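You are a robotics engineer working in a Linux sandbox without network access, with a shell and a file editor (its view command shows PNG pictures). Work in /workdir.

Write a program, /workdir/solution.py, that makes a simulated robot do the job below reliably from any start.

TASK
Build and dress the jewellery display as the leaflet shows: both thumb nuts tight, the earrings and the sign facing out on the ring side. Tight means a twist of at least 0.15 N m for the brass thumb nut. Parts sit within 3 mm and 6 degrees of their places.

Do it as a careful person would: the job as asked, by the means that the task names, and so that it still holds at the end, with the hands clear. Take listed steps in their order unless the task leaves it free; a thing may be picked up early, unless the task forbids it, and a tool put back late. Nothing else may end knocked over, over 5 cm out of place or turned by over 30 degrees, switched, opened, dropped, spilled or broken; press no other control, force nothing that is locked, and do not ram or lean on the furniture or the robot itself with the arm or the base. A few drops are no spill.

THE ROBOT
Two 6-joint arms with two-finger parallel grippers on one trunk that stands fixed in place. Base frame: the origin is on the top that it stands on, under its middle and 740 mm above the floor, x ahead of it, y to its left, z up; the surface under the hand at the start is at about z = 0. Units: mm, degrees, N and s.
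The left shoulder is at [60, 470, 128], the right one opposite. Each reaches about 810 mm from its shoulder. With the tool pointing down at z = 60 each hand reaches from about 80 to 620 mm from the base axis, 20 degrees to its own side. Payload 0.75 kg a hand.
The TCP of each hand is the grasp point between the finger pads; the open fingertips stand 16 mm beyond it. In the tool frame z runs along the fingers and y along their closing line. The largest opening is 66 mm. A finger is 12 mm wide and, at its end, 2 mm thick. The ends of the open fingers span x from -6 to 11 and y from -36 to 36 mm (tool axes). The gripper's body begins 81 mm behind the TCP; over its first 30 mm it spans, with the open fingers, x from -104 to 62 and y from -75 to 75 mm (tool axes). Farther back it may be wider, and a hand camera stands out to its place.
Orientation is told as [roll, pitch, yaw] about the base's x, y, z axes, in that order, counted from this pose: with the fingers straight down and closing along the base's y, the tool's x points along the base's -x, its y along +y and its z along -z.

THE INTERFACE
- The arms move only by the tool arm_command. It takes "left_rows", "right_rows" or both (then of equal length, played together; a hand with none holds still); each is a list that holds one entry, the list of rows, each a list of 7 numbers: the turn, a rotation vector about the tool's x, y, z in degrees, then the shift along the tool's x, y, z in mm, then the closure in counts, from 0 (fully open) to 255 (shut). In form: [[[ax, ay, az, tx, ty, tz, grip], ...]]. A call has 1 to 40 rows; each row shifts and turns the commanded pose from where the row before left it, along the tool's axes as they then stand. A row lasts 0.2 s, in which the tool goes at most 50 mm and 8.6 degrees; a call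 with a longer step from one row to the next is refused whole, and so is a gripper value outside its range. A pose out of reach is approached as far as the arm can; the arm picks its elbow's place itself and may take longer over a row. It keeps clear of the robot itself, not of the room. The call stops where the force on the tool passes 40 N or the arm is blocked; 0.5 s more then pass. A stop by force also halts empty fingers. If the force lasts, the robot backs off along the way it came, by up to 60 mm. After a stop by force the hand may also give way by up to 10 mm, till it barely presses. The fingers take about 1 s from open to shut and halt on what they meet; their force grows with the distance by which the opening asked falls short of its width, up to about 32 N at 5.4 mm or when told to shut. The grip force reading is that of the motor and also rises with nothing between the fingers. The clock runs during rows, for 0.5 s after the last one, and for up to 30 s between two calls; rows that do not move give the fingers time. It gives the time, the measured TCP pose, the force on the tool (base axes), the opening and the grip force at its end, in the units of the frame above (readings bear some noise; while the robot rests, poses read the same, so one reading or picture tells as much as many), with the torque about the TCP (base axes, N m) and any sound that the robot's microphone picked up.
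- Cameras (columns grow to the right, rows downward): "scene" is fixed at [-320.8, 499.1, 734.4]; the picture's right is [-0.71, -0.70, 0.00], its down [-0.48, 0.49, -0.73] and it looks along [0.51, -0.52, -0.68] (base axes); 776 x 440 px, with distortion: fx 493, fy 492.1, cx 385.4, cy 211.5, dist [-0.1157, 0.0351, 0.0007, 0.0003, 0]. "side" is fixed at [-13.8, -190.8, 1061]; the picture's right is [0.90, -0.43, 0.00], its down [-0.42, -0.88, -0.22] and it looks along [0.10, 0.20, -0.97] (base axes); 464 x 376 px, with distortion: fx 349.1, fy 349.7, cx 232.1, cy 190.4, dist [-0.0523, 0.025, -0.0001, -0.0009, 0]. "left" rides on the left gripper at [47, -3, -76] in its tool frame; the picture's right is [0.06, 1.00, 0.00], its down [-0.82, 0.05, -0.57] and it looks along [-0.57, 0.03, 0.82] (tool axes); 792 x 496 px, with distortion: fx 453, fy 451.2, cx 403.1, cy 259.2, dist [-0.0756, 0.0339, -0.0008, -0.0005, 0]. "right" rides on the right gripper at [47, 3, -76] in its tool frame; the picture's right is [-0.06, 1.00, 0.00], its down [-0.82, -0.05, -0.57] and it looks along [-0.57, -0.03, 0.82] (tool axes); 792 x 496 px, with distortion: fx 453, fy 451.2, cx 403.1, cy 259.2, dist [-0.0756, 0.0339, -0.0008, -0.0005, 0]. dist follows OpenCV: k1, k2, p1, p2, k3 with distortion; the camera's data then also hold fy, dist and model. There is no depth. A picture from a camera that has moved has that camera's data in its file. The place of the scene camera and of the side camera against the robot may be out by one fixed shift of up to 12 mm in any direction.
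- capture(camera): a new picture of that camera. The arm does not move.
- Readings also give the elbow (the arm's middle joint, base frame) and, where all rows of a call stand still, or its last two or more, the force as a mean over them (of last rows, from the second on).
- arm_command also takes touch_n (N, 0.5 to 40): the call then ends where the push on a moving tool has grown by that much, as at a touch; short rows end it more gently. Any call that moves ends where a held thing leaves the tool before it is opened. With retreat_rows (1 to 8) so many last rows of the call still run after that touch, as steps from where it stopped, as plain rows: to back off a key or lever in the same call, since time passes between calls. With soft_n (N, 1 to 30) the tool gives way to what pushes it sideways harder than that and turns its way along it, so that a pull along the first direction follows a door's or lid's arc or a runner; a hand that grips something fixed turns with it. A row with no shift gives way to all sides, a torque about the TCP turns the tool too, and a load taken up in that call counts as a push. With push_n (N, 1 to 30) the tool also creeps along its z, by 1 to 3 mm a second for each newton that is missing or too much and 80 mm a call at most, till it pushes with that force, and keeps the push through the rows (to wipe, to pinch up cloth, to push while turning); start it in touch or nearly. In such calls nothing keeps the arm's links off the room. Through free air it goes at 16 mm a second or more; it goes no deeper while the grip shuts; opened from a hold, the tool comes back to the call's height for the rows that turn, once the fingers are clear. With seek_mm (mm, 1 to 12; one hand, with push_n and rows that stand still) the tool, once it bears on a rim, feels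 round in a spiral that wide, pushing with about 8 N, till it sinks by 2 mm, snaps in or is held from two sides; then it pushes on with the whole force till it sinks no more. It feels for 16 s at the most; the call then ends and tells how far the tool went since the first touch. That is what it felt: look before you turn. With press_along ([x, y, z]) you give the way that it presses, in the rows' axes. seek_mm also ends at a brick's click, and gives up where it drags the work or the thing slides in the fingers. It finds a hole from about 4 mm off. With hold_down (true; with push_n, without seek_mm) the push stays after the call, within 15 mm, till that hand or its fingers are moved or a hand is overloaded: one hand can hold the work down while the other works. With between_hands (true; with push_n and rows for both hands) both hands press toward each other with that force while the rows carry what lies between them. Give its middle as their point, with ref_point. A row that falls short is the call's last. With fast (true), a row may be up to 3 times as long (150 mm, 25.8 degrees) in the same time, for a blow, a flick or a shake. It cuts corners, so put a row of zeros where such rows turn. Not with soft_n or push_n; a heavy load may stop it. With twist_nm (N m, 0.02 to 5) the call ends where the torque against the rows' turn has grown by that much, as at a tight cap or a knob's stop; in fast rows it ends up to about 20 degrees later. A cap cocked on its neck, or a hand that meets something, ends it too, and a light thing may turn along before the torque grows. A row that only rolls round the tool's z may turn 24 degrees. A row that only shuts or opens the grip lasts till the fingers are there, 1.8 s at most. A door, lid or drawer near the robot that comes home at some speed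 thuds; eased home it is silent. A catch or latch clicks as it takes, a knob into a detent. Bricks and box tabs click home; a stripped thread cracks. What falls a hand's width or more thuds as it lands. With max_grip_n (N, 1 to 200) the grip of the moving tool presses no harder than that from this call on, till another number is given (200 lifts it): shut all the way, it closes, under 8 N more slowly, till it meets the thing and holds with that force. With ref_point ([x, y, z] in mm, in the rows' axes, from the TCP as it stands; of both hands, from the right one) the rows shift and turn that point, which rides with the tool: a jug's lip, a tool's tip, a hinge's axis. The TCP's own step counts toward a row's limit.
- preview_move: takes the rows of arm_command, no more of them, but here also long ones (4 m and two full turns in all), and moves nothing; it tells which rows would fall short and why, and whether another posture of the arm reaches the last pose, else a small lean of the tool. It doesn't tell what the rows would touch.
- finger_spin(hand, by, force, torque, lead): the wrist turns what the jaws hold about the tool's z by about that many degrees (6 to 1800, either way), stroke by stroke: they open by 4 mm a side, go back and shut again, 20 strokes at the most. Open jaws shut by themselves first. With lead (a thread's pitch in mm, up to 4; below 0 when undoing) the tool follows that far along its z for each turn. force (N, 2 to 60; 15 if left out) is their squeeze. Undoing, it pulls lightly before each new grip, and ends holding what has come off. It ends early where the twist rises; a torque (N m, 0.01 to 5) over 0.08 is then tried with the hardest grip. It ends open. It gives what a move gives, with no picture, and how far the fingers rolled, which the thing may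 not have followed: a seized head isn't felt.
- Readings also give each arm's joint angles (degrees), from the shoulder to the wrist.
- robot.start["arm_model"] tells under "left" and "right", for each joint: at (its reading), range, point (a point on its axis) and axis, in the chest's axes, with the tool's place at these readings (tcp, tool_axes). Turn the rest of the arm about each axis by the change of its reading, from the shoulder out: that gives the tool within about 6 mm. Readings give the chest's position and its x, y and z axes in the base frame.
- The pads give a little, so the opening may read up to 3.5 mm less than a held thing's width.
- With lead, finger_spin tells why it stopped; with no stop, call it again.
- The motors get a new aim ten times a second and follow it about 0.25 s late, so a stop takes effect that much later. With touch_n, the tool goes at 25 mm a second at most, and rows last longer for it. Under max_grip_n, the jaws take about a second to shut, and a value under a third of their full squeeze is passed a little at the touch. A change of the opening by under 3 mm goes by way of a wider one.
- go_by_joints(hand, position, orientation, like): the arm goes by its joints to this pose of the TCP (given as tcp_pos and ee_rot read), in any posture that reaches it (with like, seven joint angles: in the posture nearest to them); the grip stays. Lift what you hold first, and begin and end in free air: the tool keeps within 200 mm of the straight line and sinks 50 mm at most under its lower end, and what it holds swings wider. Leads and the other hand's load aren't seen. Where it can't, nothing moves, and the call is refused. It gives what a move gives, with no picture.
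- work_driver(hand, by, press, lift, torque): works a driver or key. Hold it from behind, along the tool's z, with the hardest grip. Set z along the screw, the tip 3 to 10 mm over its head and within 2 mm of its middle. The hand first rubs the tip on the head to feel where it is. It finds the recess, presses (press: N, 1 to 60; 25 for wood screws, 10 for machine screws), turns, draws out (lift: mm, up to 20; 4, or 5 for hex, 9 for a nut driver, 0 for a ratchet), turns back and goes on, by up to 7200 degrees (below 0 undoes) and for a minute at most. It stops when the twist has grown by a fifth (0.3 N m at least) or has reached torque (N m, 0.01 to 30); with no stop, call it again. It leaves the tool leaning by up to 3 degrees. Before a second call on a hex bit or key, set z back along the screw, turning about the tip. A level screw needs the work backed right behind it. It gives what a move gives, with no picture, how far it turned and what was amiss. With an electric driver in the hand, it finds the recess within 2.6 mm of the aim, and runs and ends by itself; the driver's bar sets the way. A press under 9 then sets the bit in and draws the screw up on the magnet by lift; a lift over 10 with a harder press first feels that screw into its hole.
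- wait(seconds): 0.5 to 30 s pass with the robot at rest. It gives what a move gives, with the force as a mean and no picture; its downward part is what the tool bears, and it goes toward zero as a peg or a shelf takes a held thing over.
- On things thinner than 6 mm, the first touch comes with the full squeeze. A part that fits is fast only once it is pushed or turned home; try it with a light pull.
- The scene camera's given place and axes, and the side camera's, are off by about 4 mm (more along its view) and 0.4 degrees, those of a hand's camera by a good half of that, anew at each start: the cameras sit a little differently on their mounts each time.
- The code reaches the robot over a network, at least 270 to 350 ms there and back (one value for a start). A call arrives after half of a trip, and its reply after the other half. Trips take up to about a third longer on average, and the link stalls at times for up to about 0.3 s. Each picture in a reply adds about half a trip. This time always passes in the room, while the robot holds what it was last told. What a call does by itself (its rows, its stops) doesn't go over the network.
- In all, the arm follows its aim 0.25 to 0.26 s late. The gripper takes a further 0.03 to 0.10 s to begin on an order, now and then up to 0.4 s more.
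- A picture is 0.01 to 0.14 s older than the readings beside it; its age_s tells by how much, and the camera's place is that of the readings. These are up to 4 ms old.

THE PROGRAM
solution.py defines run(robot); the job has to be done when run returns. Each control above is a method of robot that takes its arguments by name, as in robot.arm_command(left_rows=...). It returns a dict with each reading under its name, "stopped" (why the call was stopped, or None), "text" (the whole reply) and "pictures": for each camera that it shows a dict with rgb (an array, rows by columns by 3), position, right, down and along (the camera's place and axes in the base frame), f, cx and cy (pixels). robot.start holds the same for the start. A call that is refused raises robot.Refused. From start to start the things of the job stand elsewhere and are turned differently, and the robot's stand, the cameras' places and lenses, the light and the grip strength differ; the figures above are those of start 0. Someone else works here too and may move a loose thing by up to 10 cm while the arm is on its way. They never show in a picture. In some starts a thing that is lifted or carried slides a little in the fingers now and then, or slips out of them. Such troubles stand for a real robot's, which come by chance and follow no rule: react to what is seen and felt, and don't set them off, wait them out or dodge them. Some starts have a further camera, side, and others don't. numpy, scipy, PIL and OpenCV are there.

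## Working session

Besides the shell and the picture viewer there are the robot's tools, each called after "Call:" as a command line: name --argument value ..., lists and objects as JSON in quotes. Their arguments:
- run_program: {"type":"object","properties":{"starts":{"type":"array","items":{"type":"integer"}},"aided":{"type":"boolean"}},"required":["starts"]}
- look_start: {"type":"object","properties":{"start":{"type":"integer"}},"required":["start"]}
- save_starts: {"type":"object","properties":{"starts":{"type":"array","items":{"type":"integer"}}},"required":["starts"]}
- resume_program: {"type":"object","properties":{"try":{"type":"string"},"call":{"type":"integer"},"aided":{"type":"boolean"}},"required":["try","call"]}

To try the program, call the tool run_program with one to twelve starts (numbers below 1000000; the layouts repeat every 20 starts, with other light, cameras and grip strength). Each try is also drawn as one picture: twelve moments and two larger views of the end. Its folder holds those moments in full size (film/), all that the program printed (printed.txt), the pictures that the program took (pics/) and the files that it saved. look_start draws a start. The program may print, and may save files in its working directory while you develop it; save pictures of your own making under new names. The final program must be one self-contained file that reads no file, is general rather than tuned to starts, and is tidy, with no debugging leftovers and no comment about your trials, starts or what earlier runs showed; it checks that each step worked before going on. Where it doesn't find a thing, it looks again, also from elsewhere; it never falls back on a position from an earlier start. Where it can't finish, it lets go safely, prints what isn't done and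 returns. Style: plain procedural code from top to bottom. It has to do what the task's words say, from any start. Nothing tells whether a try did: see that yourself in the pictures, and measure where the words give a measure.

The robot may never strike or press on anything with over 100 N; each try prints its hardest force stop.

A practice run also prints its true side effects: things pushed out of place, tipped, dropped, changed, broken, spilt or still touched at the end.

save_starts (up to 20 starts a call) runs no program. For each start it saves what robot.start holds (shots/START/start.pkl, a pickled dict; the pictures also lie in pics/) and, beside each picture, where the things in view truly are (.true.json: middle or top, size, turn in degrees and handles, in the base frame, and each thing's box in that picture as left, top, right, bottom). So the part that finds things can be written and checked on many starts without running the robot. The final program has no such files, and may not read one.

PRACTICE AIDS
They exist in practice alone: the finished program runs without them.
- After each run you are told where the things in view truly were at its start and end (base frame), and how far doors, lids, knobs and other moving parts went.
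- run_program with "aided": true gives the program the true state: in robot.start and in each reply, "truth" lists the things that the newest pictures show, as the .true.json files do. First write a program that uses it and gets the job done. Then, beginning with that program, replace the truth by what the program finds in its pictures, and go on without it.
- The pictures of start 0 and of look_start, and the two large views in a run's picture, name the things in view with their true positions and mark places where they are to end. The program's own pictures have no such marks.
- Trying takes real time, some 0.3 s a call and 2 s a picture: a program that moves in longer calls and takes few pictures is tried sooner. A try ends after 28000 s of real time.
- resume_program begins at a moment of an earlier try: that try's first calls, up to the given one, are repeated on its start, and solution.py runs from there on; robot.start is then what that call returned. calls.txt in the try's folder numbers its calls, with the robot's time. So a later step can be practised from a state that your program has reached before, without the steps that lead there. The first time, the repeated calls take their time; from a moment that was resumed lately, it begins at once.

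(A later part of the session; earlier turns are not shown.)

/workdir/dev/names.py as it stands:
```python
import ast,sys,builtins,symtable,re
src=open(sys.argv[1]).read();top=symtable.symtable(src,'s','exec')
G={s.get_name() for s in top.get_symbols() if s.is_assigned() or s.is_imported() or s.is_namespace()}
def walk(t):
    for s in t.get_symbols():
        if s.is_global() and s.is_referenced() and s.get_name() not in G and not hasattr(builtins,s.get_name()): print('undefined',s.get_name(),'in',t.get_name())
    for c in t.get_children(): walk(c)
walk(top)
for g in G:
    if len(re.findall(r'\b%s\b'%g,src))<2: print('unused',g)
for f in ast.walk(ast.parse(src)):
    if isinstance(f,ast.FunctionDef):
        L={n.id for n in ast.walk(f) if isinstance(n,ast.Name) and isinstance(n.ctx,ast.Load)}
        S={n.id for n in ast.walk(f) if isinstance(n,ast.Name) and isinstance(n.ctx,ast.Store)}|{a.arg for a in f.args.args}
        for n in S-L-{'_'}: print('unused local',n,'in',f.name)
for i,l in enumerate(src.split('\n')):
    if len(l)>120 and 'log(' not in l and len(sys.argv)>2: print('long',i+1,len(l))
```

Call:
run_program --starts '[31,32,33,36,37,38,39,45,50,52,53,56]' --aided true

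```text
start 31: the program ran to its end; ended at 1726 s after 841 calls; force stops 0; side effects: none; picture: runs/021_start31/film.png
truly, at the start (base frame, mm): display base middle [406.0, -1.0, 13.0], turned 107.0 degrees; square post middle [427.0, 181.0, 60.0], turned -73.0 degrees; square post middle [429.0, -197.0, 60.0], turned -129.0 degrees; slotted shelf middle [222.0, -44.0, 8.0], turned 103.0 degrees; ring cone middle [332.0, 376.0, 27.0], turned 29.0 degrees; jade ring middle [307.0, 455.0, 5.0], turned -138.0 degrees; ring cone middle [209.0, 124.0, 27.0], turned -140.0 degrees; amber ring middle [262.0, 133.0, 5.0], turned 12.0 degrees; ring cone middle [141.0, 107.0, 27.0], turned -73.0 degrees; amethyst ring middle [480.0, 201.0, 5.0], turned -146.0 degrees; turquoise earring card middle [194.0, -346.0, 41.0], turned -86.0 degrees; carnelian earring card middle [258.0, -256.0, 41.0], turned -86.0 degrees; lapis earring card middle [189.0, -261.0, 41.0], turned -86.0 degrees; small sign middle [263.0, -341.0, 31.0], turned -86.0 degrees; brass thumb nut middle [376.0, 297.0, 8.0], turned 101.0 degrees; brass thumb nut middle [360.0, -269.0, 8.0], turned -60.0 degrees
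truly, at the end (base frame, mm): display base middle [402.0, 4.0, 13.0], turned 105.0 degrees; square post middle [338.0, 103.0, 70.0], turned -77.0 degrees; square post middle [396.0, -114.0, 70.0], turned -167.0 degrees; slotted shelf middle [366.0, -5.0, 113.0], turned -75.0 degrees; ring cone middle [446.0, -31.0, 46.0], turned -105.0 degrees; jade ring middle [461.0, -85.0, 36.0], turned -141.0 degrees; ring cone middle [432.0, 21.0, 46.0], turned -83.0 degrees; amber ring middle [447.0, -31.0, 36.0], turned 71.0 degrees; ring cone middle [461.0, -84.0, 46.0], turned -75.0 degrees; amethyst ring middle [432.0, 21.0, 36.0], turned -89.0 degrees; turquoise earring card middle [384.0, -59.0, 144.0], turned 105.0 degrees; carnelian earring card middle [370.0, -5.0, 144.0], turned 105.0 degrees; lapis earring card middle [356.0, 49.0, 144.0], turned 105.0 degrees; small sign middle [413.0, 92.0, 39.0], turned 105.0 degrees; brass thumb nut middle [338.0, 103.0, 129.0], turned 39.0 degrees; brass thumb nut middle [396.0, -114.0, 129.0], turned 176.0 degrees
The display is built and dressed.

start 32: the program ran to its end; ended at 1747 s after 836 calls; force stops 0; side effects: none; picture: runs/021_start32/film.png
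truly, at the start (base frame, mm): display base middle [389.0, -27.0, 13.0], turned -90.0 degrees; square post middle [483.0, 130.0, 60.0], turned -69.0 degrees; square post middle [452.0, -232.0, 60.0], turned -77.0 degrees; slotted shelf middle [170.0, 23.0, 8.0], turned 114.0 degrees; ring cone middle [488.0, 25.0, 27.0], turned 11.0 degrees; jade ring middle [242.0, 217.0, 5.0], turned -43.0 degrees; ring cone middle [445.0, 243.0, 27.0], turned -155.0 degrees; amber ring middle [379.0, 244.0, 5.0], turned 14.0 degrees; ring cone middle [326.0, 200.0, 27.0], turned 85.0 degrees; amethyst ring middle [188.0, 291.0, 5.0], turned 140.0 degrees; turquoise earring card middle [404.0, -423.0, 41.0], turned -100.0 degrees; carnelian earring card middle [487.0, -351.0, 41.0], turned -100.0 degrees; lapis earring card middle [418.0, -339.0, 41.0], turned -100.0 degrees; small sign middle [472.0, -435.0, 31.0], turned -100.0 degrees; brass thumb nut middle [437.0, 192.0, 8.0], turned -140.0 degrees; brass thumb nut middle [232.0, -196.0, 8.0], turned -61.0 degrees
truly, at the end (base frame, mm): display base middle [388.0, -29.0, 13.0], turned -91.0 degrees; square post middle [426.0, 83.0, 70.0], turned -93.0 degrees; square post middle [423.0, -141.0, 70.0], turned -93.0 degrees; slotted shelf middle [425.0, -29.0, 113.0], turned 89.0 degrees; ring cone middle [355.0, -39.0, 46.0], turned -47.0 degrees; jade ring middle [355.0, 71.0, 36.0], turned 81.0 degrees; ring cone middle [356.0, 71.0, 46.0], turned -169.0 degrees; amber ring middle [356.0, 16.0, 36.0], turned 75.0 degrees; ring cone middle [355.0, 16.0, 46.0], turned -76.0 degrees; amethyst ring middle [355.0, -40.0, 36.0], turned -11.0 degrees; turquoise earring card middle [422.0, 27.0, 144.0], turned -91.0 degrees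; carnelian earring card middle [422.0, -29.0, 144.0], turned -91.0 degrees; lapis earring card middle [421.0, -85.0, 144.0], turned -91.0 degrees; small sign middle [354.0, -111.0, 39.0], turned -91.0 degrees; brass thumb nut middle [426.0, 83.0, 129.0], turned -162.0 degrees; brass thumb nut middle [423.0, -141.0, 129.0], turned 127.0 degrees
The display is built and dressed.

start 33: the program ran to its end; ended at 1823 s after 883 calls; force stops 0; side effects: none; picture: runs/021_start33/film.png
truly, at the start (base frame, mm): display base middle [394.0, -61.0, 13.0], turned -86.0 degrees; square post middle [422.0, 180.0, 60.0], turned -100.0 degrees; square post middle [477.0, -269.0, 60.0], turned -92.0 degrees; slotted shelf middle [160.0, -29.0, 8.0], turned 126.0 degrees; ring cone middle [496.0, 139.0, 27.0], turned -83.0 degrees; jade ring middle [149.0, 265.0, 5.0], turned 7.0 degrees; ring cone middle [380.0, 133.0, 27.0], turned -36.0 degrees; amber ring middle [279.0, 197.0, 5.0], turned -13.0 degrees; ring cone middle [326.0, 114.0, 27.0], turned 80.0 degrees; amethyst ring middle [386.0, 282.0, 5.0], turned 93.0 degrees; turquoise earring card middle [354.0, -349.0, 41.0], turned -95.0 degrees; carnelian earring card middle [432.0, -271.0, 41.0], turned -95.0 degrees; lapis earring card middle [362.0, -265.0, 41.0], turned -95.0 degrees; small sign middle [423.0, -356.0, 31.0], turned -95.0 degrees; brass thumb nut middle [314.0, 317.0, 8.0], turned -38.0 degrees; brass thumb nut middle [162.0, -320.0, 8.0], turned 25.0 degrees
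truly, at the end (base frame, mm): display base middle [391.0, -65.0, 13.0], turned -86.0 degrees; square post middle [419.0, 50.0, 70.0], turned -88.0 degrees; square post middle [435.0, -174.0, 70.0], turned -88.0 degrees; slotted shelf middle [427.0, -62.0, 113.0], turned 94.0 degrees; ring cone middle [350.0, 32.0, 46.0], turned 67.0 degrees; jade ring middle [350.0, 32.0, 36.0], turned 157.0 degrees; ring cone middle [358.0, -77.0, 46.0], turned -152.0 degrees; amber ring middle [354.0, -23.0, 36.0], turned -161.0 degrees; ring cone middle [354.0, -22.0, 46.0], turned 122.0 degrees; amethyst ring middle [359.0, -77.0, 36.0], turned 143.0 degrees; turquoise earring card middle [419.0, -6.0, 144.0], turned -86.0 degrees; carnelian earring card middle [423.0, -62.0, 144.0], turned -86.0 degrees; lapis earring card middle [427.0, -118.0, 144.0], turned -86.0 degrees; small sign middle [363.0, -149.0, 39.0], turned -86.0 degrees; brass thumb nut middle [419.0, 50.0, 129.0], turned 67.0 degrees; brass thumb nut middle [435.0, -174.0, 129.0], turned -139.0 degrees
The display is built and dressed.

start 36: the program ran to its end; ended at 1585 s after 762 calls; force stops 0; side effects: none; picture: runs/021_start36/film.png
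truly, at the start (base frame, mm): display base middle [342.0, -9.0, 13.0], turned -90.0 degrees; square post middle [428.0, 233.0, 60.0], turned -98.0 degrees; square post middle [458.0, -143.0, 60.0], turned -77.0 degrees; slotted shelf middle [236.0, 27.0, 8.0], turned -88.0 degrees; ring cone middle [474.0, 262.0, 27.0], turned -57.0 degrees; jade ring middle [518.0, 348.0, 5.0], turned -9.0 degrees; ring cone middle [336.0, 380.0, 27.0], turned -178.0 degrees; amber ring middle [368.0, 253.0, 5.0], turned 82.0 degrees; ring cone middle [143.0, 22.0, 27.0], turned -31.0 degrees; amethyst ring middle [183.0, -132.0, 5.0], turned 72.0 degrees; turquoise earring card middle [282.0, -322.0, 41.0], turned -81.0 degrees; carnelian earring card middle [338.0, -227.0, 41.0], turned -81.0 degrees; lapis earring card middle [269.0, -239.0, 41.0], turned -81.0 degrees; small sign middle [351.0, -311.0, 31.0], turned -81.0 degrees; brass thumb nut middle [171.0, 177.0, 8.0], turned -111.0 degrees; brass thumb nut middle [443.0, -298.0, 8.0], turned -99.0 degrees
truly, at the end (base frame, mm): display base middle [339.0, -13.0, 13.0], turned -92.0 degrees; square post middle [378.0, 98.0, 70.0], turned 176.0 degrees; square post middle [371.0, -126.0, 70.0], turned -4.0 degrees; slotted shelf middle [374.0, -14.0, 113.0], turned -92.0 degrees; ring cone middle [305.0, -21.0, 46.0], turned -29.0 degrees; jade ring middle [309.0, 87.0, 36.0], turned 162.0 degrees; ring cone middle [306.0, 33.0, 46.0], turned -135.0 degrees; amber ring middle [306.0, 33.0, 36.0], turned -28.0 degrees; ring cone middle [309.0, 88.0, 46.0], turned 102.0 degrees; amethyst ring middle [305.0, -21.0, 36.0], turned -92.0 degrees; turquoise earring card middle [373.0, 43.0, 144.0], turned -92.0 degrees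; carnelian earring card middle [371.0, -13.0, 144.0], turned -92.0 degrees; lapis earring card middle [369.0, -69.0, 144.0], turned -92.0 degrees; small sign middle [302.0, -93.0, 39.0], turned -92.0 degrees; brass thumb nut middle [378.0, 98.0, 129.0], turned 33.0 degrees; brass thumb nut middle [371.0, -126.0, 129.0], turned 147.0 degrees
The display is built and dressed.

start 37: the program ran to its end; ended at 1783 s after 870 calls; force stops 0; side effects: none; picture: runs/021_start37/film.png
truly, at the start (base frame, mm): display base middle [439.0, -34.0, 13.0], turned -83.0 degrees; square post middle [461.0, 147.0, 60.0], turned -118.0 degrees; square post middle [368.0, -243.0, 60.0], turned -60.0 degrees; slotted shelf middle [216.0, -121.0, 8.0], turned -36.0 degrees; ring cone middle [399.0, 324.0, 27.0], turned -174.0 degrees; jade ring middle [316.0, 228.0, 5.0], turned 118.0 degrees; ring cone middle [288.0, 130.0, 27.0], turned 40.0 degrees; amber ring middle [420.0, 197.0, 5.0], turned -176.0 degrees; ring cone middle [152.0, 264.0, 27.0], turned 31.0 degrees; amethyst ring middle [226.0, 79.0, 5.0], turned 156.0 degrees; turquoise earring card middle [245.0, -425.0, 41.0], turned -55.0 degrees; carnelian earring card middle [255.0, -316.0, 41.0], turned -55.0 degrees; lapis earring card middle [197.0, -355.0, 41.0], turned -55.0 degrees; small sign middle [302.0, -386.0, 31.0], turned -55.0 degrees; brass thumb nut middle [468.0, 242.0, 8.0], turned 89.0 degrees; brass thumb nut middle [434.0, -286.0, 8.0], turned 164.0 degrees
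truly, at the end (base frame, mm): display base middle [433.0, -37.0, 13.0], turned -85.0 degrees; square post middle [460.0, 78.0, 70.0], turned -177.0 degrees; square post middle [478.0, -146.0, 70.0], turned -177.0 degrees; slotted shelf middle [469.0, -34.0, 113.0], turned 94.0 degrees; ring cone middle [391.0, 60.0, 46.0], turned -2.0 degrees; jade ring middle [392.0, 59.0, 36.0], turned -164.0 degrees; ring cone middle [396.0, 5.0, 46.0], turned 117.0 degrees; amber ring middle [396.0, 4.0, 36.0], turned -171.0 degrees; ring cone middle [400.0, -49.0, 46.0], turned 124.0 degrees; amethyst ring middle [401.0, -49.0, 36.0], turned 141.0 degrees; turquoise earring card middle [461.0, 23.0, 144.0], turned -86.0 degrees; carnelian earring card middle [466.0, -33.0, 144.0], turned -86.0 degrees; lapis earring card middle [470.0, -89.0, 144.0], turned -86.0 degrees; small sign middle [406.0, -121.0, 39.0], turned -85.0 degrees; brass thumb nut middle [460.0, 78.0, 129.0], turned -46.0 degrees; brass thumb nut middle [478.0, -146.0, 129.0], turned -56.0 degrees
Trying again: the shelf isn't where it was expected
The display is built and dressed.

start 38: the program ran to its end; ended at 1734 s after 826 calls; force stops 0; side effects: none; picture: runs/021_start38/film.png
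truly, at the start (base frame, mm): display base middle [427.0, 6.0, 13.0], turned -98.0 degrees; square post middle [446.0, 206.0, 60.0], turned -57.0 degrees; square post middle [473.0, -180.0, 60.0], turned -121.0 degrees; slotted shelf middle [157.0, -1.0, 8.0], turned 83.0 degrees; ring cone middle [485.0, 303.0, 27.0], turned -2.0 degrees; jade ring middle [305.0, 60.0, 5.0], turned 17.0 degrees; ring cone middle [303.0, 183.0, 27.0], turned 90.0 degrees; amber ring middle [578.0, 359.0, 5.0], turned 160.0 degrees; ring cone middle [231.0, 301.0, 27.0], turned -98.0 degrees; amethyst ring middle [397.0, 226.0, 5.0], turned -62.0 degrees; turquoise earring card middle [259.0, -320.0, 41.0], turned -76.0 degrees; carnelian earring card middle [306.0, -220.0, 41.0], turned -76.0 degrees; lapis earring card middle [238.0, -238.0, 41.0], turned -76.0 degrees; small sign middle [326.0, -303.0, 31.0], turned -76.0 degrees; brass thumb nut middle [240.0, 134.0, 8.0], turned -126.0 degrees; brass thumb nut middle [404.0, -175.0, 8.0], turned 5.0 degrees
truly, at the end (base frame, mm): display base middle [424.0, 3.0, 13.0], turned -100.0 degrees; square post middle [478.0, 107.0, 70.0], turned -12.0 degrees; square post middle [441.0, -114.0, 70.0], turned -102.0 degrees; slotted shelf middle [460.0, -3.0, 113.0], turned 80.0 degrees; ring cone middle [398.0, 52.0, 46.0], turned -43.0 degrees; jade ring middle [408.0, 106.0, 36.0], turned 95.0 degrees; ring cone middle [408.0, 107.0, 46.0], turned -8.0 degrees; amber ring middle [399.0, 52.0, 36.0], turned 75.0 degrees; ring cone middle [389.0, -2.0, 46.0], turned 88.0 degrees; amethyst ring middle [390.0, -3.0, 36.0], turned -179.0 degrees; turquoise earring card middle [467.0, 53.0, 144.0], turned -100.0 degrees; carnelian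 earring card middle [457.0, -2.0, 144.0], turned -100.0 degrees; lapis earring card middle [447.0, -57.0, 144.0], turned -100.0 degrees; small sign middle [377.0, -72.0, 39.0], turned -100.0 degrees; brass thumb nut middle [478.0, 107.0, 129.0], turned 73.0 degrees; brass thumb nut middle [441.0, -114.0, 129.0], turned -34.0 degrees
The display is built and dressed.

start 39: the program ran to its end; ended at 1667 s after 799 calls; force stops 0; side effects: none; picture: runs/021_start39/film.png
truly, at the start (base frame, mm): display base middle [352.0, 22.0, 13.0], turned 88.0 degrees; square post middle [436.0, 229.0, 60.0], turned -81.0 degrees; square post middle [380.0, -229.0, 60.0], turned -72.0 degrees; slotted shelf middle [180.0, -35.0, 8.0], turned 92.0 degrees; ring cone middle [280.0, 427.0, 27.0], turned 66.0 degrees; jade ring middle [505.0, 356.0, 5.0], turned -178.0 degrees; ring cone middle [97.0, 243.0, 27.0], turned 101.0 degrees; amber ring middle [330.0, 390.0, 5.0], turned 45.0 degrees; ring cone middle [218.0, 170.0, 27.0], turned -29.0 degrees; amethyst ring middle [337.0, 282.0, 5.0], turned -73.0 degrees; turquoise earring card middle [198.0, -315.0, 41.0], turned -112.0 degrees; carnelian earring card middle [295.0, -263.0, 41.0], turned -112.0 degrees; lapis earring card middle [230.0, -236.0, 41.0], turned -112.0 degrees; small sign middle [262.0, -341.0, 31.0], turned -112.0 degrees; brass thumb nut middle [279.0, 229.0, 8.0], turned 90.0 degrees; brass thumb nut middle [453.0, -58.0, 8.0], turned -162.0 degrees
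truly, at the end (base frame, mm): display base middle [350.0, 23.0, 13.0], turned 87.0 degrees; square post middle [320.0, 137.0, 70.0], turned 176.0 degrees; square post middle [308.0, -87.0, 70.0], turned -95.0 degrees; slotted shelf middle [314.0, 25.0, 113.0], turned 87.0 degrees; ring cone middle [384.0, 31.0, 46.0], turned 148.0 degrees; jade ring middle [380.0, -80.0, 36.0], turned 32.0 degrees; ring cone middle [382.0, -24.0, 46.0], turned -99.0 degrees; amber ring middle [382.0, -25.0, 36.0], turned 143.0 degrees; ring cone middle [379.0, -79.0, 46.0], turned 74.0 degrees; amethyst ring middle [383.0, 31.0, 36.0], turned 77.0 degrees; turquoise earring card middle [314.0, -30.0, 144.0], turned 87.0 degrees; carnelian earring card middle [317.0, 25.0, 144.0], turned 87.0 degrees; lapis earring card middle [320.0, 81.0, 144.0], turned 87.0 degrees; small sign middle [388.0, 104.0, 39.0], turned 87.0 degrees; brass thumb nut middle [320.0, 137.0, 129.0], turned -90.0 degrees; brass thumb nut middle [308.0, -87.0, 129.0], turned 117.0 degrees
The display is built and dressed.

start 45: the program ran to its end; ended at 1189 s after 502 calls; force stops 0; side effects: none; picture: runs/021_start45/film.png
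truly, at the start (base frame, mm): display base middle [380.0, 30.0, 13.0], turned -97.0 degrees; square post middle [446.0, 247.0, 60.0], turned -120.0 degrees; square post middle [418.0, -159.0, 60.0], turned -94.0 degrees; slotted shelf middle [240.0, 20.0, 8.0], turned -86.0 degrees; ring cone middle [175.0, 229.0, 27.0], turned -163.0 degrees; jade ring middle [375.0, 229.0, 5.0], turned -46.0 degrees; ring cone middle [442.0, 325.0, 27.0], turned -27.0 degrees; amber ring middle [288.0, 323.0, 5.0], turned 14.0 degrees; ring cone middle [253.0, 192.0, 27.0], turned -8.0 degrees; amethyst ring middle [265.0, 243.0, 5.0], turned 121.0 degrees; turquoise earring card middle [299.0, -377.0, 41.0], turned -85.0 degrees; carnelian earring card middle [362.0, -287.0, 41.0], turned -85.0 degrees; lapis earring card middle [292.0, -293.0, 41.0], turned -85.0 degrees; small sign middle [368.0, -371.0, 31.0], turned -85.0 degrees; brass thumb nut middle [150.0, 25.0, 8.0], turned -126.0 degrees; brass thumb nut middle [549.0, -249.0, 8.0], turned -108.0 degrees
truly, at the end (base frame, mm): display base middle [380.0, 30.0, 13.0], turned -97.0 degrees; square post middle [446.0, 247.0, 60.0], turned -120.0 degrees; square post middle [418.0, -159.0, 60.0], turned -94.0 degrees; slotted shelf middle [240.0, 20.0, 8.0], turned -86.0 degrees; ring cone middle [175.0, 229.0, 27.0], turned -163.0 degrees; jade ring middle [375.0, 229.0, 5.0], turned -46.0 degrees; ring cone middle [442.0, 325.0, 27.0], turned -27.0 degrees; amber ring middle [288.0, 323.0, 5.0], turned 14.0 degrees; ring cone middle [253.0, 192.0, 27.0], turned -8.0 degrees; amethyst ring middle [265.0, 243.0, 5.0], turned 121.0 degrees; turquoise earring card middle [299.0, -377.0, 41.0], turned -85.0 degrees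; carnelian earring card middle [362.0, -287.0, 41.0], turned -85.0 degrees; lapis earring card middle [292.0, -293.0, 41.0], turned -85.0 degrees; small sign middle [368.0, -371.0, 31.0], turned -85.0 degrees; brass thumb nut middle [150.0, 25.0, 8.0], turned -126.0 degrees; brass thumb nut middle [549.0, -249.0, 8.0], turned -108.0 degrees
Trying again: not found: nut
Trying again: not found: nut
Trying again: not found: nut
Giving up: not found: nut
Not done: cones, rings, sign, posts, shelf, nuts, tightening the nuts, earring cards, straightening the cards

start 50: the program ran to its end; ended at 1806 s after 851 calls; force stops 0; side effects: none; picture: runs/021_start50/film.png
truly, at the start (base frame, mm): display base middle [439.0, -47.0, 13.0], turned -93.0 degrees; square post middle [447.0, 184.0, 60.0], turned -77.0 degrees; square post middle [363.0, -223.0, 60.0], turned -54.0 degrees; slotted shelf middle [160.0, -140.0, 8.0], turned -109.0 degrees; ring cone middle [210.0, 195.0, 27.0], turned -133.0 degrees; jade ring middle [261.0, 163.0, 5.0], turned -54.0 degrees; ring cone middle [341.0, 256.0, 27.0], turned 3.0 degrees; amber ring middle [395.0, 203.0, 5.0], turned 31.0 degrees; ring cone middle [334.0, 106.0, 27.0], turned -107.0 degrees; amethyst ring middle [218.0, 84.0, 5.0], turned -179.0 degrees; turquoise earring card middle [319.0, -455.0, 41.0], turned -76.0 degrees; carnelian earring card middle [366.0, -355.0, 41.0], turned -76.0 degrees; lapis earring card middle [298.0, -373.0, 41.0], turned -76.0 degrees; small sign middle [387.0, -438.0, 31.0], turned -76.0 degrees; brass thumb nut middle [438.0, 331.0, 8.0], turned 153.0 degrees; brass thumb nut middle [300.0, -248.0, 8.0], turned -87.0 degrees
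truly, at the end (base frame, mm): display base middle [441.0, -50.0, 13.0], turned -96.0 degrees; square post middle [488.0, 58.0, 70.0], turned -97.0 degrees; square post middle [466.0, -165.0, 70.0], turned 172.0 degrees; slotted shelf middle [476.0, -54.0, 113.0], turned 85.0 degrees; ring cone middle [406.0, -56.0, 46.0], turned 108.0 degrees; jade ring middle [418.0, 52.0, 36.0], turned 144.0 degrees; ring cone middle [417.0, 53.0, 46.0], turned 175.0 degrees; amber ring middle [412.0, -3.0, 36.0], turned -97.0 degrees; ring cone middle [412.0, -2.0, 46.0], turned 145.0 degrees; amethyst ring middle [407.0, -56.0, 36.0], turned -123.0 degrees; turquoise earring card middle [478.0, 3.0, 144.0], turned -95.0 degrees; carnelian earring card middle [473.0, -53.0, 144.0], turned -95.0 degrees; lapis earring card middle [468.0, -109.0, 144.0], turned -95.0 degrees; small sign middle [399.0, -128.0, 39.0], turned -96.0 degrees; brass thumb nut middle [488.0, 58.0, 129.0], turned -158.0 degrees; brass thumb nut middle [466.0, -165.0, 129.0], turned 118.0 degrees
The display is built and dressed.

start 52: the program ran to its end; ended at 1767 s after 865 calls; force stops 0; side effects: none; picture: runs/021_start52/film.png
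truly, at the start (base frame, mm): display base middle [389.0, -27.0, 13.0], turned -90.0 degrees; square post middle [483.0, 130.0, 60.0], turned -69.0 degrees; square post middle [452.0, -232.0, 60.0], turned -77.0 degrees; slotted shelf middle [170.0, 23.0, 8.0], turned 114.0 degrees; ring cone middle [488.0, 25.0, 27.0], turned 11.0 degrees; jade ring middle [242.0, 217.0, 5.0], turned -43.0 degrees; ring cone middle [445.0, 243.0, 27.0], turned -155.0 degrees; amber ring middle [379.0, 244.0, 5.0], turned 14.0 degrees; ring cone middle [326.0, 200.0, 27.0], turned 85.0 degrees; amethyst ring middle [188.0, 291.0, 5.0], turned 140.0 degrees; turquoise earring card middle [404.0, -423.0, 41.0], turned -100.0 degrees; carnelian earring card middle [487.0, -351.0, 41.0], turned -100.0 degrees; lapis earring card middle [418.0, -339.0, 41.0], turned -100.0 degrees; small sign middle [472.0, -435.0, 31.0], turned -100.0 degrees; brass thumb nut middle [437.0, 192.0, 8.0], turned -140.0 degrees; brass thumb nut middle [232.0, -196.0, 8.0], turned -61.0 degrees
truly, at the end (base frame, mm): display base middle [384.0, -31.0, 13.0], turned -93.0 degrees; square post middle [425.0, 79.0, 70.0], turned -94.0 degrees; square post middle [415.0, -144.0, 70.0], turned -94.0 degrees; slotted shelf middle [421.0, -33.0, 113.0], turned 88.0 degrees; ring cone middle [350.0, -40.0, 46.0], turned -81.0 degrees; jade ring middle [355.0, 70.0, 36.0], turned 89.0 degrees; ring cone middle [355.0, 70.0, 46.0], turned -172.0 degrees; amber ring middle [353.0, 15.0, 36.0], turned -158.0 degrees; ring cone middle [353.0, 15.0, 46.0], turned -71.0 degrees; amethyst ring middle [351.0, -40.0, 36.0], turned -131.0 degrees; turquoise earring card middle [420.0, 24.0, 144.0], turned -92.0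 degrees; carnelian earring card middle [417.0, -32.0, 144.0], turned -92.0 degrees; lapis earring card middle [415.0, -88.0, 144.0], turned -92.0 degrees; small sign middle [347.0, -111.0, 39.0], turned -93.0 degrees; brass thumb nut middle [425.0, 79.0, 129.0], turned -161.0 degrees; brass thumb nut middle [415.0, -144.0, 129.0], turned 129.0 degrees
The display is built and dressed.

start 53: the program ran to its end; ended at 1644 s after 823 calls; force stops 0; side effects: none; picture: runs/021_start53/film.png
truly, at the start (base frame, mm): display base middle [394.0, -61.0, 13.0], turned -86.0 degrees; square post middle [422.0, 180.0, 60.0], turned -100.0 degrees; square post middle [477.0, -269.0, 60.0], turned -92.0 degrees; slotted shelf middle [160.0, -29.0, 8.0], turned 126.0 degrees; ring cone middle [496.0, 139.0, 27.0], turned -83.0 degrees; jade ring middle [149.0, 265.0, 5.0], turned 7.0 degrees; ring cone middle [380.0, 133.0, 27.0], turned -36.0 degrees; amber ring middle [279.0, 197.0, 5.0], turned -13.0 degrees; ring cone middle [326.0, 114.0, 27.0], turned 80.0 degrees; amethyst ring middle [386.0, 282.0, 5.0], turned 93.0 degrees; turquoise earring card middle [354.0, -349.0, 41.0], turned -95.0 degrees; carnelian earring card middle [432.0, -271.0, 41.0], turned -95.0 degrees; lapis earring card middle [362.0, -265.0, 41.0], turned -95.0 degrees; small sign middle [423.0, -356.0, 31.0], turned -95.0 degrees; brass thumb nut middle [314.0, 317.0, 8.0], turned -38.0 degrees; brass thumb nut middle [162.0, -320.0, 8.0], turned 25.0 degrees
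truly, at the end (base frame, mm): display base middle [389.0, -63.0, 13.0], turned -87.0 degrees; square post middle [420.0, 50.0, 70.0], turned -89.0 degrees; square post middle [430.0, -172.0, 70.0], turned -88.0 degrees; slotted shelf middle [425.0, -61.0, 113.0], turned 93.0 degrees; ring cone middle [353.0, -20.0, 46.0], turned -106.0 degrees; jade ring middle [350.0, 36.0, 36.0], turned 157.0 degrees; ring cone middle [356.0, -74.0, 46.0], turned -143.0 degrees; amber ring middle [354.0, -19.0, 36.0], turned -162.0 degrees; ring cone middle [351.0, 35.0, 46.0], turned 158.0 degrees; amethyst ring middle [356.0, -74.0, 36.0], turned 91.0 degrees; turquoise earring card middle [419.0, -5.0, 144.0], turned -87.0 degrees; carnelian earring card middle [422.0, -60.0, 144.0], turned -87.0 degrees; lapis earring card middle [425.0, -117.0, 144.0], turned -87.0 degrees; small sign middle [359.0, -146.0, 39.0], turned -87.0 degrees; brass thumb nut middle [420.0, 50.0, 129.0], turned 65.0 degrees; brass thumb nut middle [430.0, -172.0, 129.0], turned -132.0 degrees
Trying again: the amethyst isn't where it was expected
The display is built and dressed.

start 56: the program ran to its end; ended at 1659 s after 796 calls; force stops 0; side effects: none; picture: runs/021_start56/film.png
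truly, at the start (base frame, mm): display base middle [342.0, -9.0, 13.0], turned -90.0 degrees; square post middle [428.0, 233.0, 60.0], turned -98.0 degrees; square post middle [458.0, -143.0, 60.0], turned -77.0 degrees; slotted shelf middle [236.0, 27.0, 8.0], turned -88.0 degrees; ring cone middle [474.0, 262.0, 27.0], turned -57.0 degrees; jade ring middle [518.0, 348.0, 5.0], turned -9.0 degrees; ring cone middle [336.0, 380.0, 27.0], turned -178.0 degrees; amber ring middle [368.0, 253.0, 5.0], turned 82.0 degrees; ring cone middle [143.0, 22.0, 27.0], turned -31.0 degrees; amethyst ring middle [183.0, -132.0, 5.0], turned 72.0 degrees; turquoise earring card middle [282.0, -322.0, 41.0], turned -81.0 degrees; carnelian earring card middle [338.0, -227.0, 41.0], turned -81.0 degrees; lapis earring card middle [269.0, -239.0, 41.0], turned -81.0 degrees; small sign middle [351.0, -311.0, 31.0], turned -81.0 degrees; brass thumb nut middle [171.0, 177.0, 8.0], turned -111.0 degrees; brass thumb nut middle [443.0, -298.0, 8.0], turned -99.0 degrees
truly, at the end (base frame, mm): display base middle [341.0, -11.0, 13.0], turned -91.0 degrees; square post middle [379.0, 100.0, 70.0], turned 177.0 degrees; square post middle [374.0, -124.0, 70.0], turned -3.0 degrees; slotted shelf middle [377.0, -12.0, 113.0], turned -91.0 degrees; ring cone middle [307.0, -20.0, 46.0], turned -25.0 degrees; jade ring middle [309.0, 89.0, 36.0], turned -45.0 degrees; ring cone middle [308.0, 35.0, 46.0], turned -137.0 degrees; amber ring middle [308.0, 34.0, 36.0], turned -39.0 degrees; ring cone middle [309.0, 89.0, 46.0], turned 173.0 degrees; amethyst ring middle [307.0, -21.0, 36.0], turned -76.0 degrees; turquoise earring card middle [374.0, 45.0, 144.0], turned -91.0 degrees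; carnelian earring card middle [373.0, -11.0, 144.0], turned -91.0 degrees; lapis earring card middle [373.0, -67.0, 144.0], turned -91.0 degrees; small sign middle [305.0, -92.0, 39.0], turned -91.0 degrees; brass thumb nut middle [379.0, 100.0, 129.0], turned 35.0 degrees; brass thumb nut middle [374.0, -124.0, 129.0], turned 127.0 degrees
Trying again: the jade isn't where it was expected
The display is built and dressed.
```

```bash
cd /workdir && ls && ls runs | tail -20 && wc -l src/* && cat build.sh final.sh
```

```text
__pycache__
all.txt
build.sh
crop.py
dev
final.sh
lay.py
mont.py
pics
resume.sh
runs
shots
solution.py
src
start0
v
019_start26
019_start27
019_start28
019_start29
019_start30
019_start34
019_start35
020_start22
021_start31
021_start32
021_start33
021_start36
021_start37
021_start38
021_start39
021_start45
021_start50
021_start52
021_start53
021_start56
   89 src/a_geom.py
  119 src/b_model.py
  237 src/c_vision.py
  348 src/d_motion.py
  222 src/e_look.py
  158 src/f_find.py
   99 src/g_grips.py
  327 src/h_handle.py
  153 src/i_job.py
   72 src/y_dev.py
 1824 total
#!/bin/bash
# build.sh [experiment]: development build
cd /workdir; (cat src/[a-y]_*.py; [ -n "$1" ] && cat dev/$1.py; echo; echo "run = wrap(run)") > solution.py; python -m py_compile solution.py
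#!/bin/bash
# final.sh: the finished program, without any development aid
cd /workdir; python - <<'PY'
import glob,re
s=''.join(open(f).read() for f in sorted(glob.glob('src/[a-i]_*.py')))
s=''.join(l for l in s.splitlines(True) if not re.match(r'\s*(if .*: )?(log|snapshot|log_truth)\(',l))
open('solution.py','w').write(s.rstrip('\n')+'\n')
PY
python -m py_compile solution.py; python dev/names.py solution.py long; wc solution.py
```

```bash
cd /workdir && cat src/f_find.py
```

```text
# ---------------------------------------------------------------------------
# Finding the parts
# ---------------------------------------------------------------------------

# How unsure the twist is of a thing on the table, of a card in its slot, of a hand, and of what it holds.
ON_TABLE = [4, 4, 0.1, 0.05, 0.05, 4]
IN_SLOT = [0.5, 0.5, 0.1, 1.5, 0.1, 0.5]
OF_HAND = [1.2, 1.2, 1.2, 0.25, 0.25, 0.25]
IN_HAND = [2.5, 0.4, 2.5, 0.7, 4, 0.7]
FLAT_IN_HAND = [2.5, 0.02, 2.5, 0.1, 4, 0.1]
IN_SEAT = [0.4, 0.4, 0.2, 0.2, 0.2, 0.2]
JUST_SET = [1, 1, 3, 2, 2, 2]

LOOSE_KINDS = ["rack", "shelf", "post", "post", "cone", "cone", "cone", "nut", "nut"] + RINGS
LEANS = shift(z=5) @ turn(X, np.array([0.0, -5.5, 5.5])) @ shift(z=-5)          # of a card in its slot
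LYING = {"cone": shift(-20, 0, 15.2) @ turn(Y, 102), "post": shift(-50, 0, 10) @ turn(Y, 90)}
ENOUGH_CREDIT = 0.21


def resting_poses(thing):
    """The ways in which a thing may rest on the table. One that was found before may have toppled since."""
    angles = {"shelf": range(0, 180, 6), "rack": range(0, 180, 10), "post": range(0, 90, 30)}.get(thing.kind, [0])
    if thing.kind in LYING and thing.pose is not None:
        return np.concatenate([turn(Z, angles), turn(Z, range(0, 360, 15)) @ LYING[thing.kind]])
    return turn(Z, angles)


def search_step(thing):
    return 10 if thing.shape.radius > 80 else 4 if thing.shape.radius > 25 else 3


def square_to_pads(hand):
    """A held part lies flat between the pads: it can only have slid along them or swung about the pinch."""
    part, grip = hand.held, hand.taken.grip
    slide = to_twist(inv(PINCH) @ hand.pinch.pose @ part.pose @ grip @ PINCH) * [1, 0, 1, 0, 1, 0]
    hand.pinch.pose, part.pose = PINCH, from_twist(slide) @ inv(grip @ PINCH)


def freedom(thing):
    """The node that a fit may move to match the thing, and how far. A seated thing is first put in its place."""
    for hand in JOB.hands:
        if thing is hand.held:
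            square_to_pads(hand)
            return hand.pinch, FLAT_IN_HAND if thing.kind in CARDS else IN_HAND
    if thing.on is None:
        return thing, (np.reshape(ON_TABLE, (2, 3)) @ thing.pose[:3, :3] ** 2).ravel()
    thing.pose = np.eye(4)
    return thing, IN_SLOT if thing.kind in JOB.slots else IN_SEAT


def match(things, pictures, hands=(), loose=None):
    """Fit the things to the pictures, along with the hands on which these ride."""
    free = [(node, JUST_SET if node is loose else spread) for node, spread in map(freedom, things)]
    for thing, (node, _) in zip(things, free):
        if thing.kind in CARDS and node is thing and thing.on:
            sweep(thing, pictures, LEANS, 0, 1)
    fit(things, pictures, free + [(hand, OF_HAND) for hand in hands], (24, 12, 6, 3) if hands else (14, 7, 3))


def others_than(thing):
    return [other for other in JOB.things if not rides_on(other, thing)]


def home_in(thing, pictures):
    step = search_step(thing)
    sweep(thing, pictures, spun(thing.pose, [-3, -1, 1, 3]), 6 * step, step / 3, others_than(thing))
    match([thing], pictures)


def credit(thing, pictures):
    """How well the two best pictures show the thing's edges and colours where it is thought to be, from 0 to 1."""
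    scores, hollow = [0.0], []
    for picture in pictures:
        if edge_candidates(thing, picture, 3).share > 0.4:
            seen = make_thing(thing.name, thing.kind, world(thing))
            fit([seen], [picture], [(seen, OF_HAND)], (6, 3))
            scores.append(support(seen, [picture])[0] * contrast_scores(seen, [picture], np.zeros((1, 3)), 1.6)[0])
            middle = to_pixels(picture, carry(seen.pose, [[seen.shape.middle]]))[0]
            hollow.append(sample(colour_map(picture, list(COLOURS).index("table")), middle)[0, 0] > 128)
    log("credit", thing.name, world(thing)[:2, 3], sorted(scores), np.mean(hollow) if hollow else -1)
    if not hollow or (np.mean(hollow) > 0.4) != (thing.kind in RINGS):
        return 0.0
    return np.mean(sorted(scores)[-2:])


def search(thing, pictures):
    """Put the thing at its likeliest place on the table, away from the other things; tell if it is there."""
    poses, step, votes = resting_poses(thing), search_step(thing), np.zeros(len(TABLE_SPOTS))
    for picture in pictures:
        pixels, seen = to_pixels(picture, TABLE_SPOTS[None])
        nearby = cv2.dilate(colour_map(picture, thing.shape.colour[0]), np.ones((51, 51), np.uint8))
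        votes += (seen * sample(blind_map(picture), pixels) * ((sample(nearby, pixels) > 128) - 0.4))[0]
    tiles = np.unique(np.round(TABLE_SPOTS[votes > 0, :2] / (14 * step)), axis=0) * 14 * step
    guesses = [make_thing(thing.name, thing.kind, None) for _ in tiles]
    for guess, tile in zip(guesses, tiles):
        guess.score = sweep(guess, pictures, shift(*tile) @ poses, 7 * step, step, JOB.things)
    for guess in sorted(guesses, key=lambda one: -one.score)[:8]:
        home_in(guess, pictures)
        middle = carry(guess.pose, [guess.shape.middle]) * [1, 1, 0.2]
        if min(gaps_to(other, middle)[0] for other in JOB.things) > 5 and credit(guess, pictures) > ENOUGH_CREDIT:
            thing.pose, thing.on = guess.pose, None
            return True
    return False


def find_leaflet():
    data = JOB.robot.start["pictures"]["scene"]
    picture = make_picture(data, table_tint(data["rgb"]), camera_pose(data))
    picture.screens = JOB.hands[0].body + JOB.hands[1].body
    leaflet = make_thing("leaflet", "leaflet", None)
    sweep(leaflet, [picture], [shift(530, 0)], 180, 8)
    return leaflet


def fill_rack(rack, pictures):
    """Tell which way the rack faces, and which card stands in which of its slots."""
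    def filled(way, order):
        return [make_thing(kind, kind, LEANS[int(kind in CARDS)], make_seat(rack, way @ shift(*slot, 8), 10))
                for kind, slot in zip(("sign",) + order, RACK_SLOTS)]

    fillings = [filled(turn(Z, angle), order) for angle in (0, 180) for order in permutations(CARDS)]
    scores = [sum(contrast_scores(card, pictures, np.zeros((1, 3)), 1.6)[0] for card in cards) for cards in fillings]
    log("rack", scores)
    sign, *cards = fillings[np.argmax(scores)]
    JOB.things += [sign, *cards]
    JOB.slots = {"sign": [sign.on], **{card.kind: [card.on for card in cards] for card in cards}}


def recheck(pictures):
    """Follow the things on the table to where the pictures show them; the parts that they don't show are missing."""
    for thing in [one for one in JOB.things if one.on is None and one.kind in ("base", "rack", *HOLDS)]:
        if thing.shape.radius > 80:             # shifted lengthways, a long thing would still half match its old place
            sweep(thing, pictures, spun(thing.pose, range(-42, 43, 6)), 110, 10, others_than(thing))
            home_in(thing, pictures)
        match([thing], pictures)
        log("recheck", thing.name, to_twist(world(thing)))
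        if thing.kind in HOLDS and credit(thing, pictures) < ENOUGH_CREDIT:
            lose(thing)


def take_stock():
    """Survey the table till all things are found, where they were or elsewhere."""
    pictures = survey()
    recheck(pictures)
    for attempt in range(3):
        pictures += survey() if attempt else []
        for thing in list(JOB.missing):
            if search(thing, pictures):
                JOB.missing.remove(thing)
                JOB.things.append(thing)
                if thing.kind == "rack":
                    fill_rack(thing, pictures)
        snapshot("found", pictures)
        if not JOB.missing:
            return pictures
    raise Trouble("not found: " + ", ".join(thing.kind for thing in JOB.missing))
```

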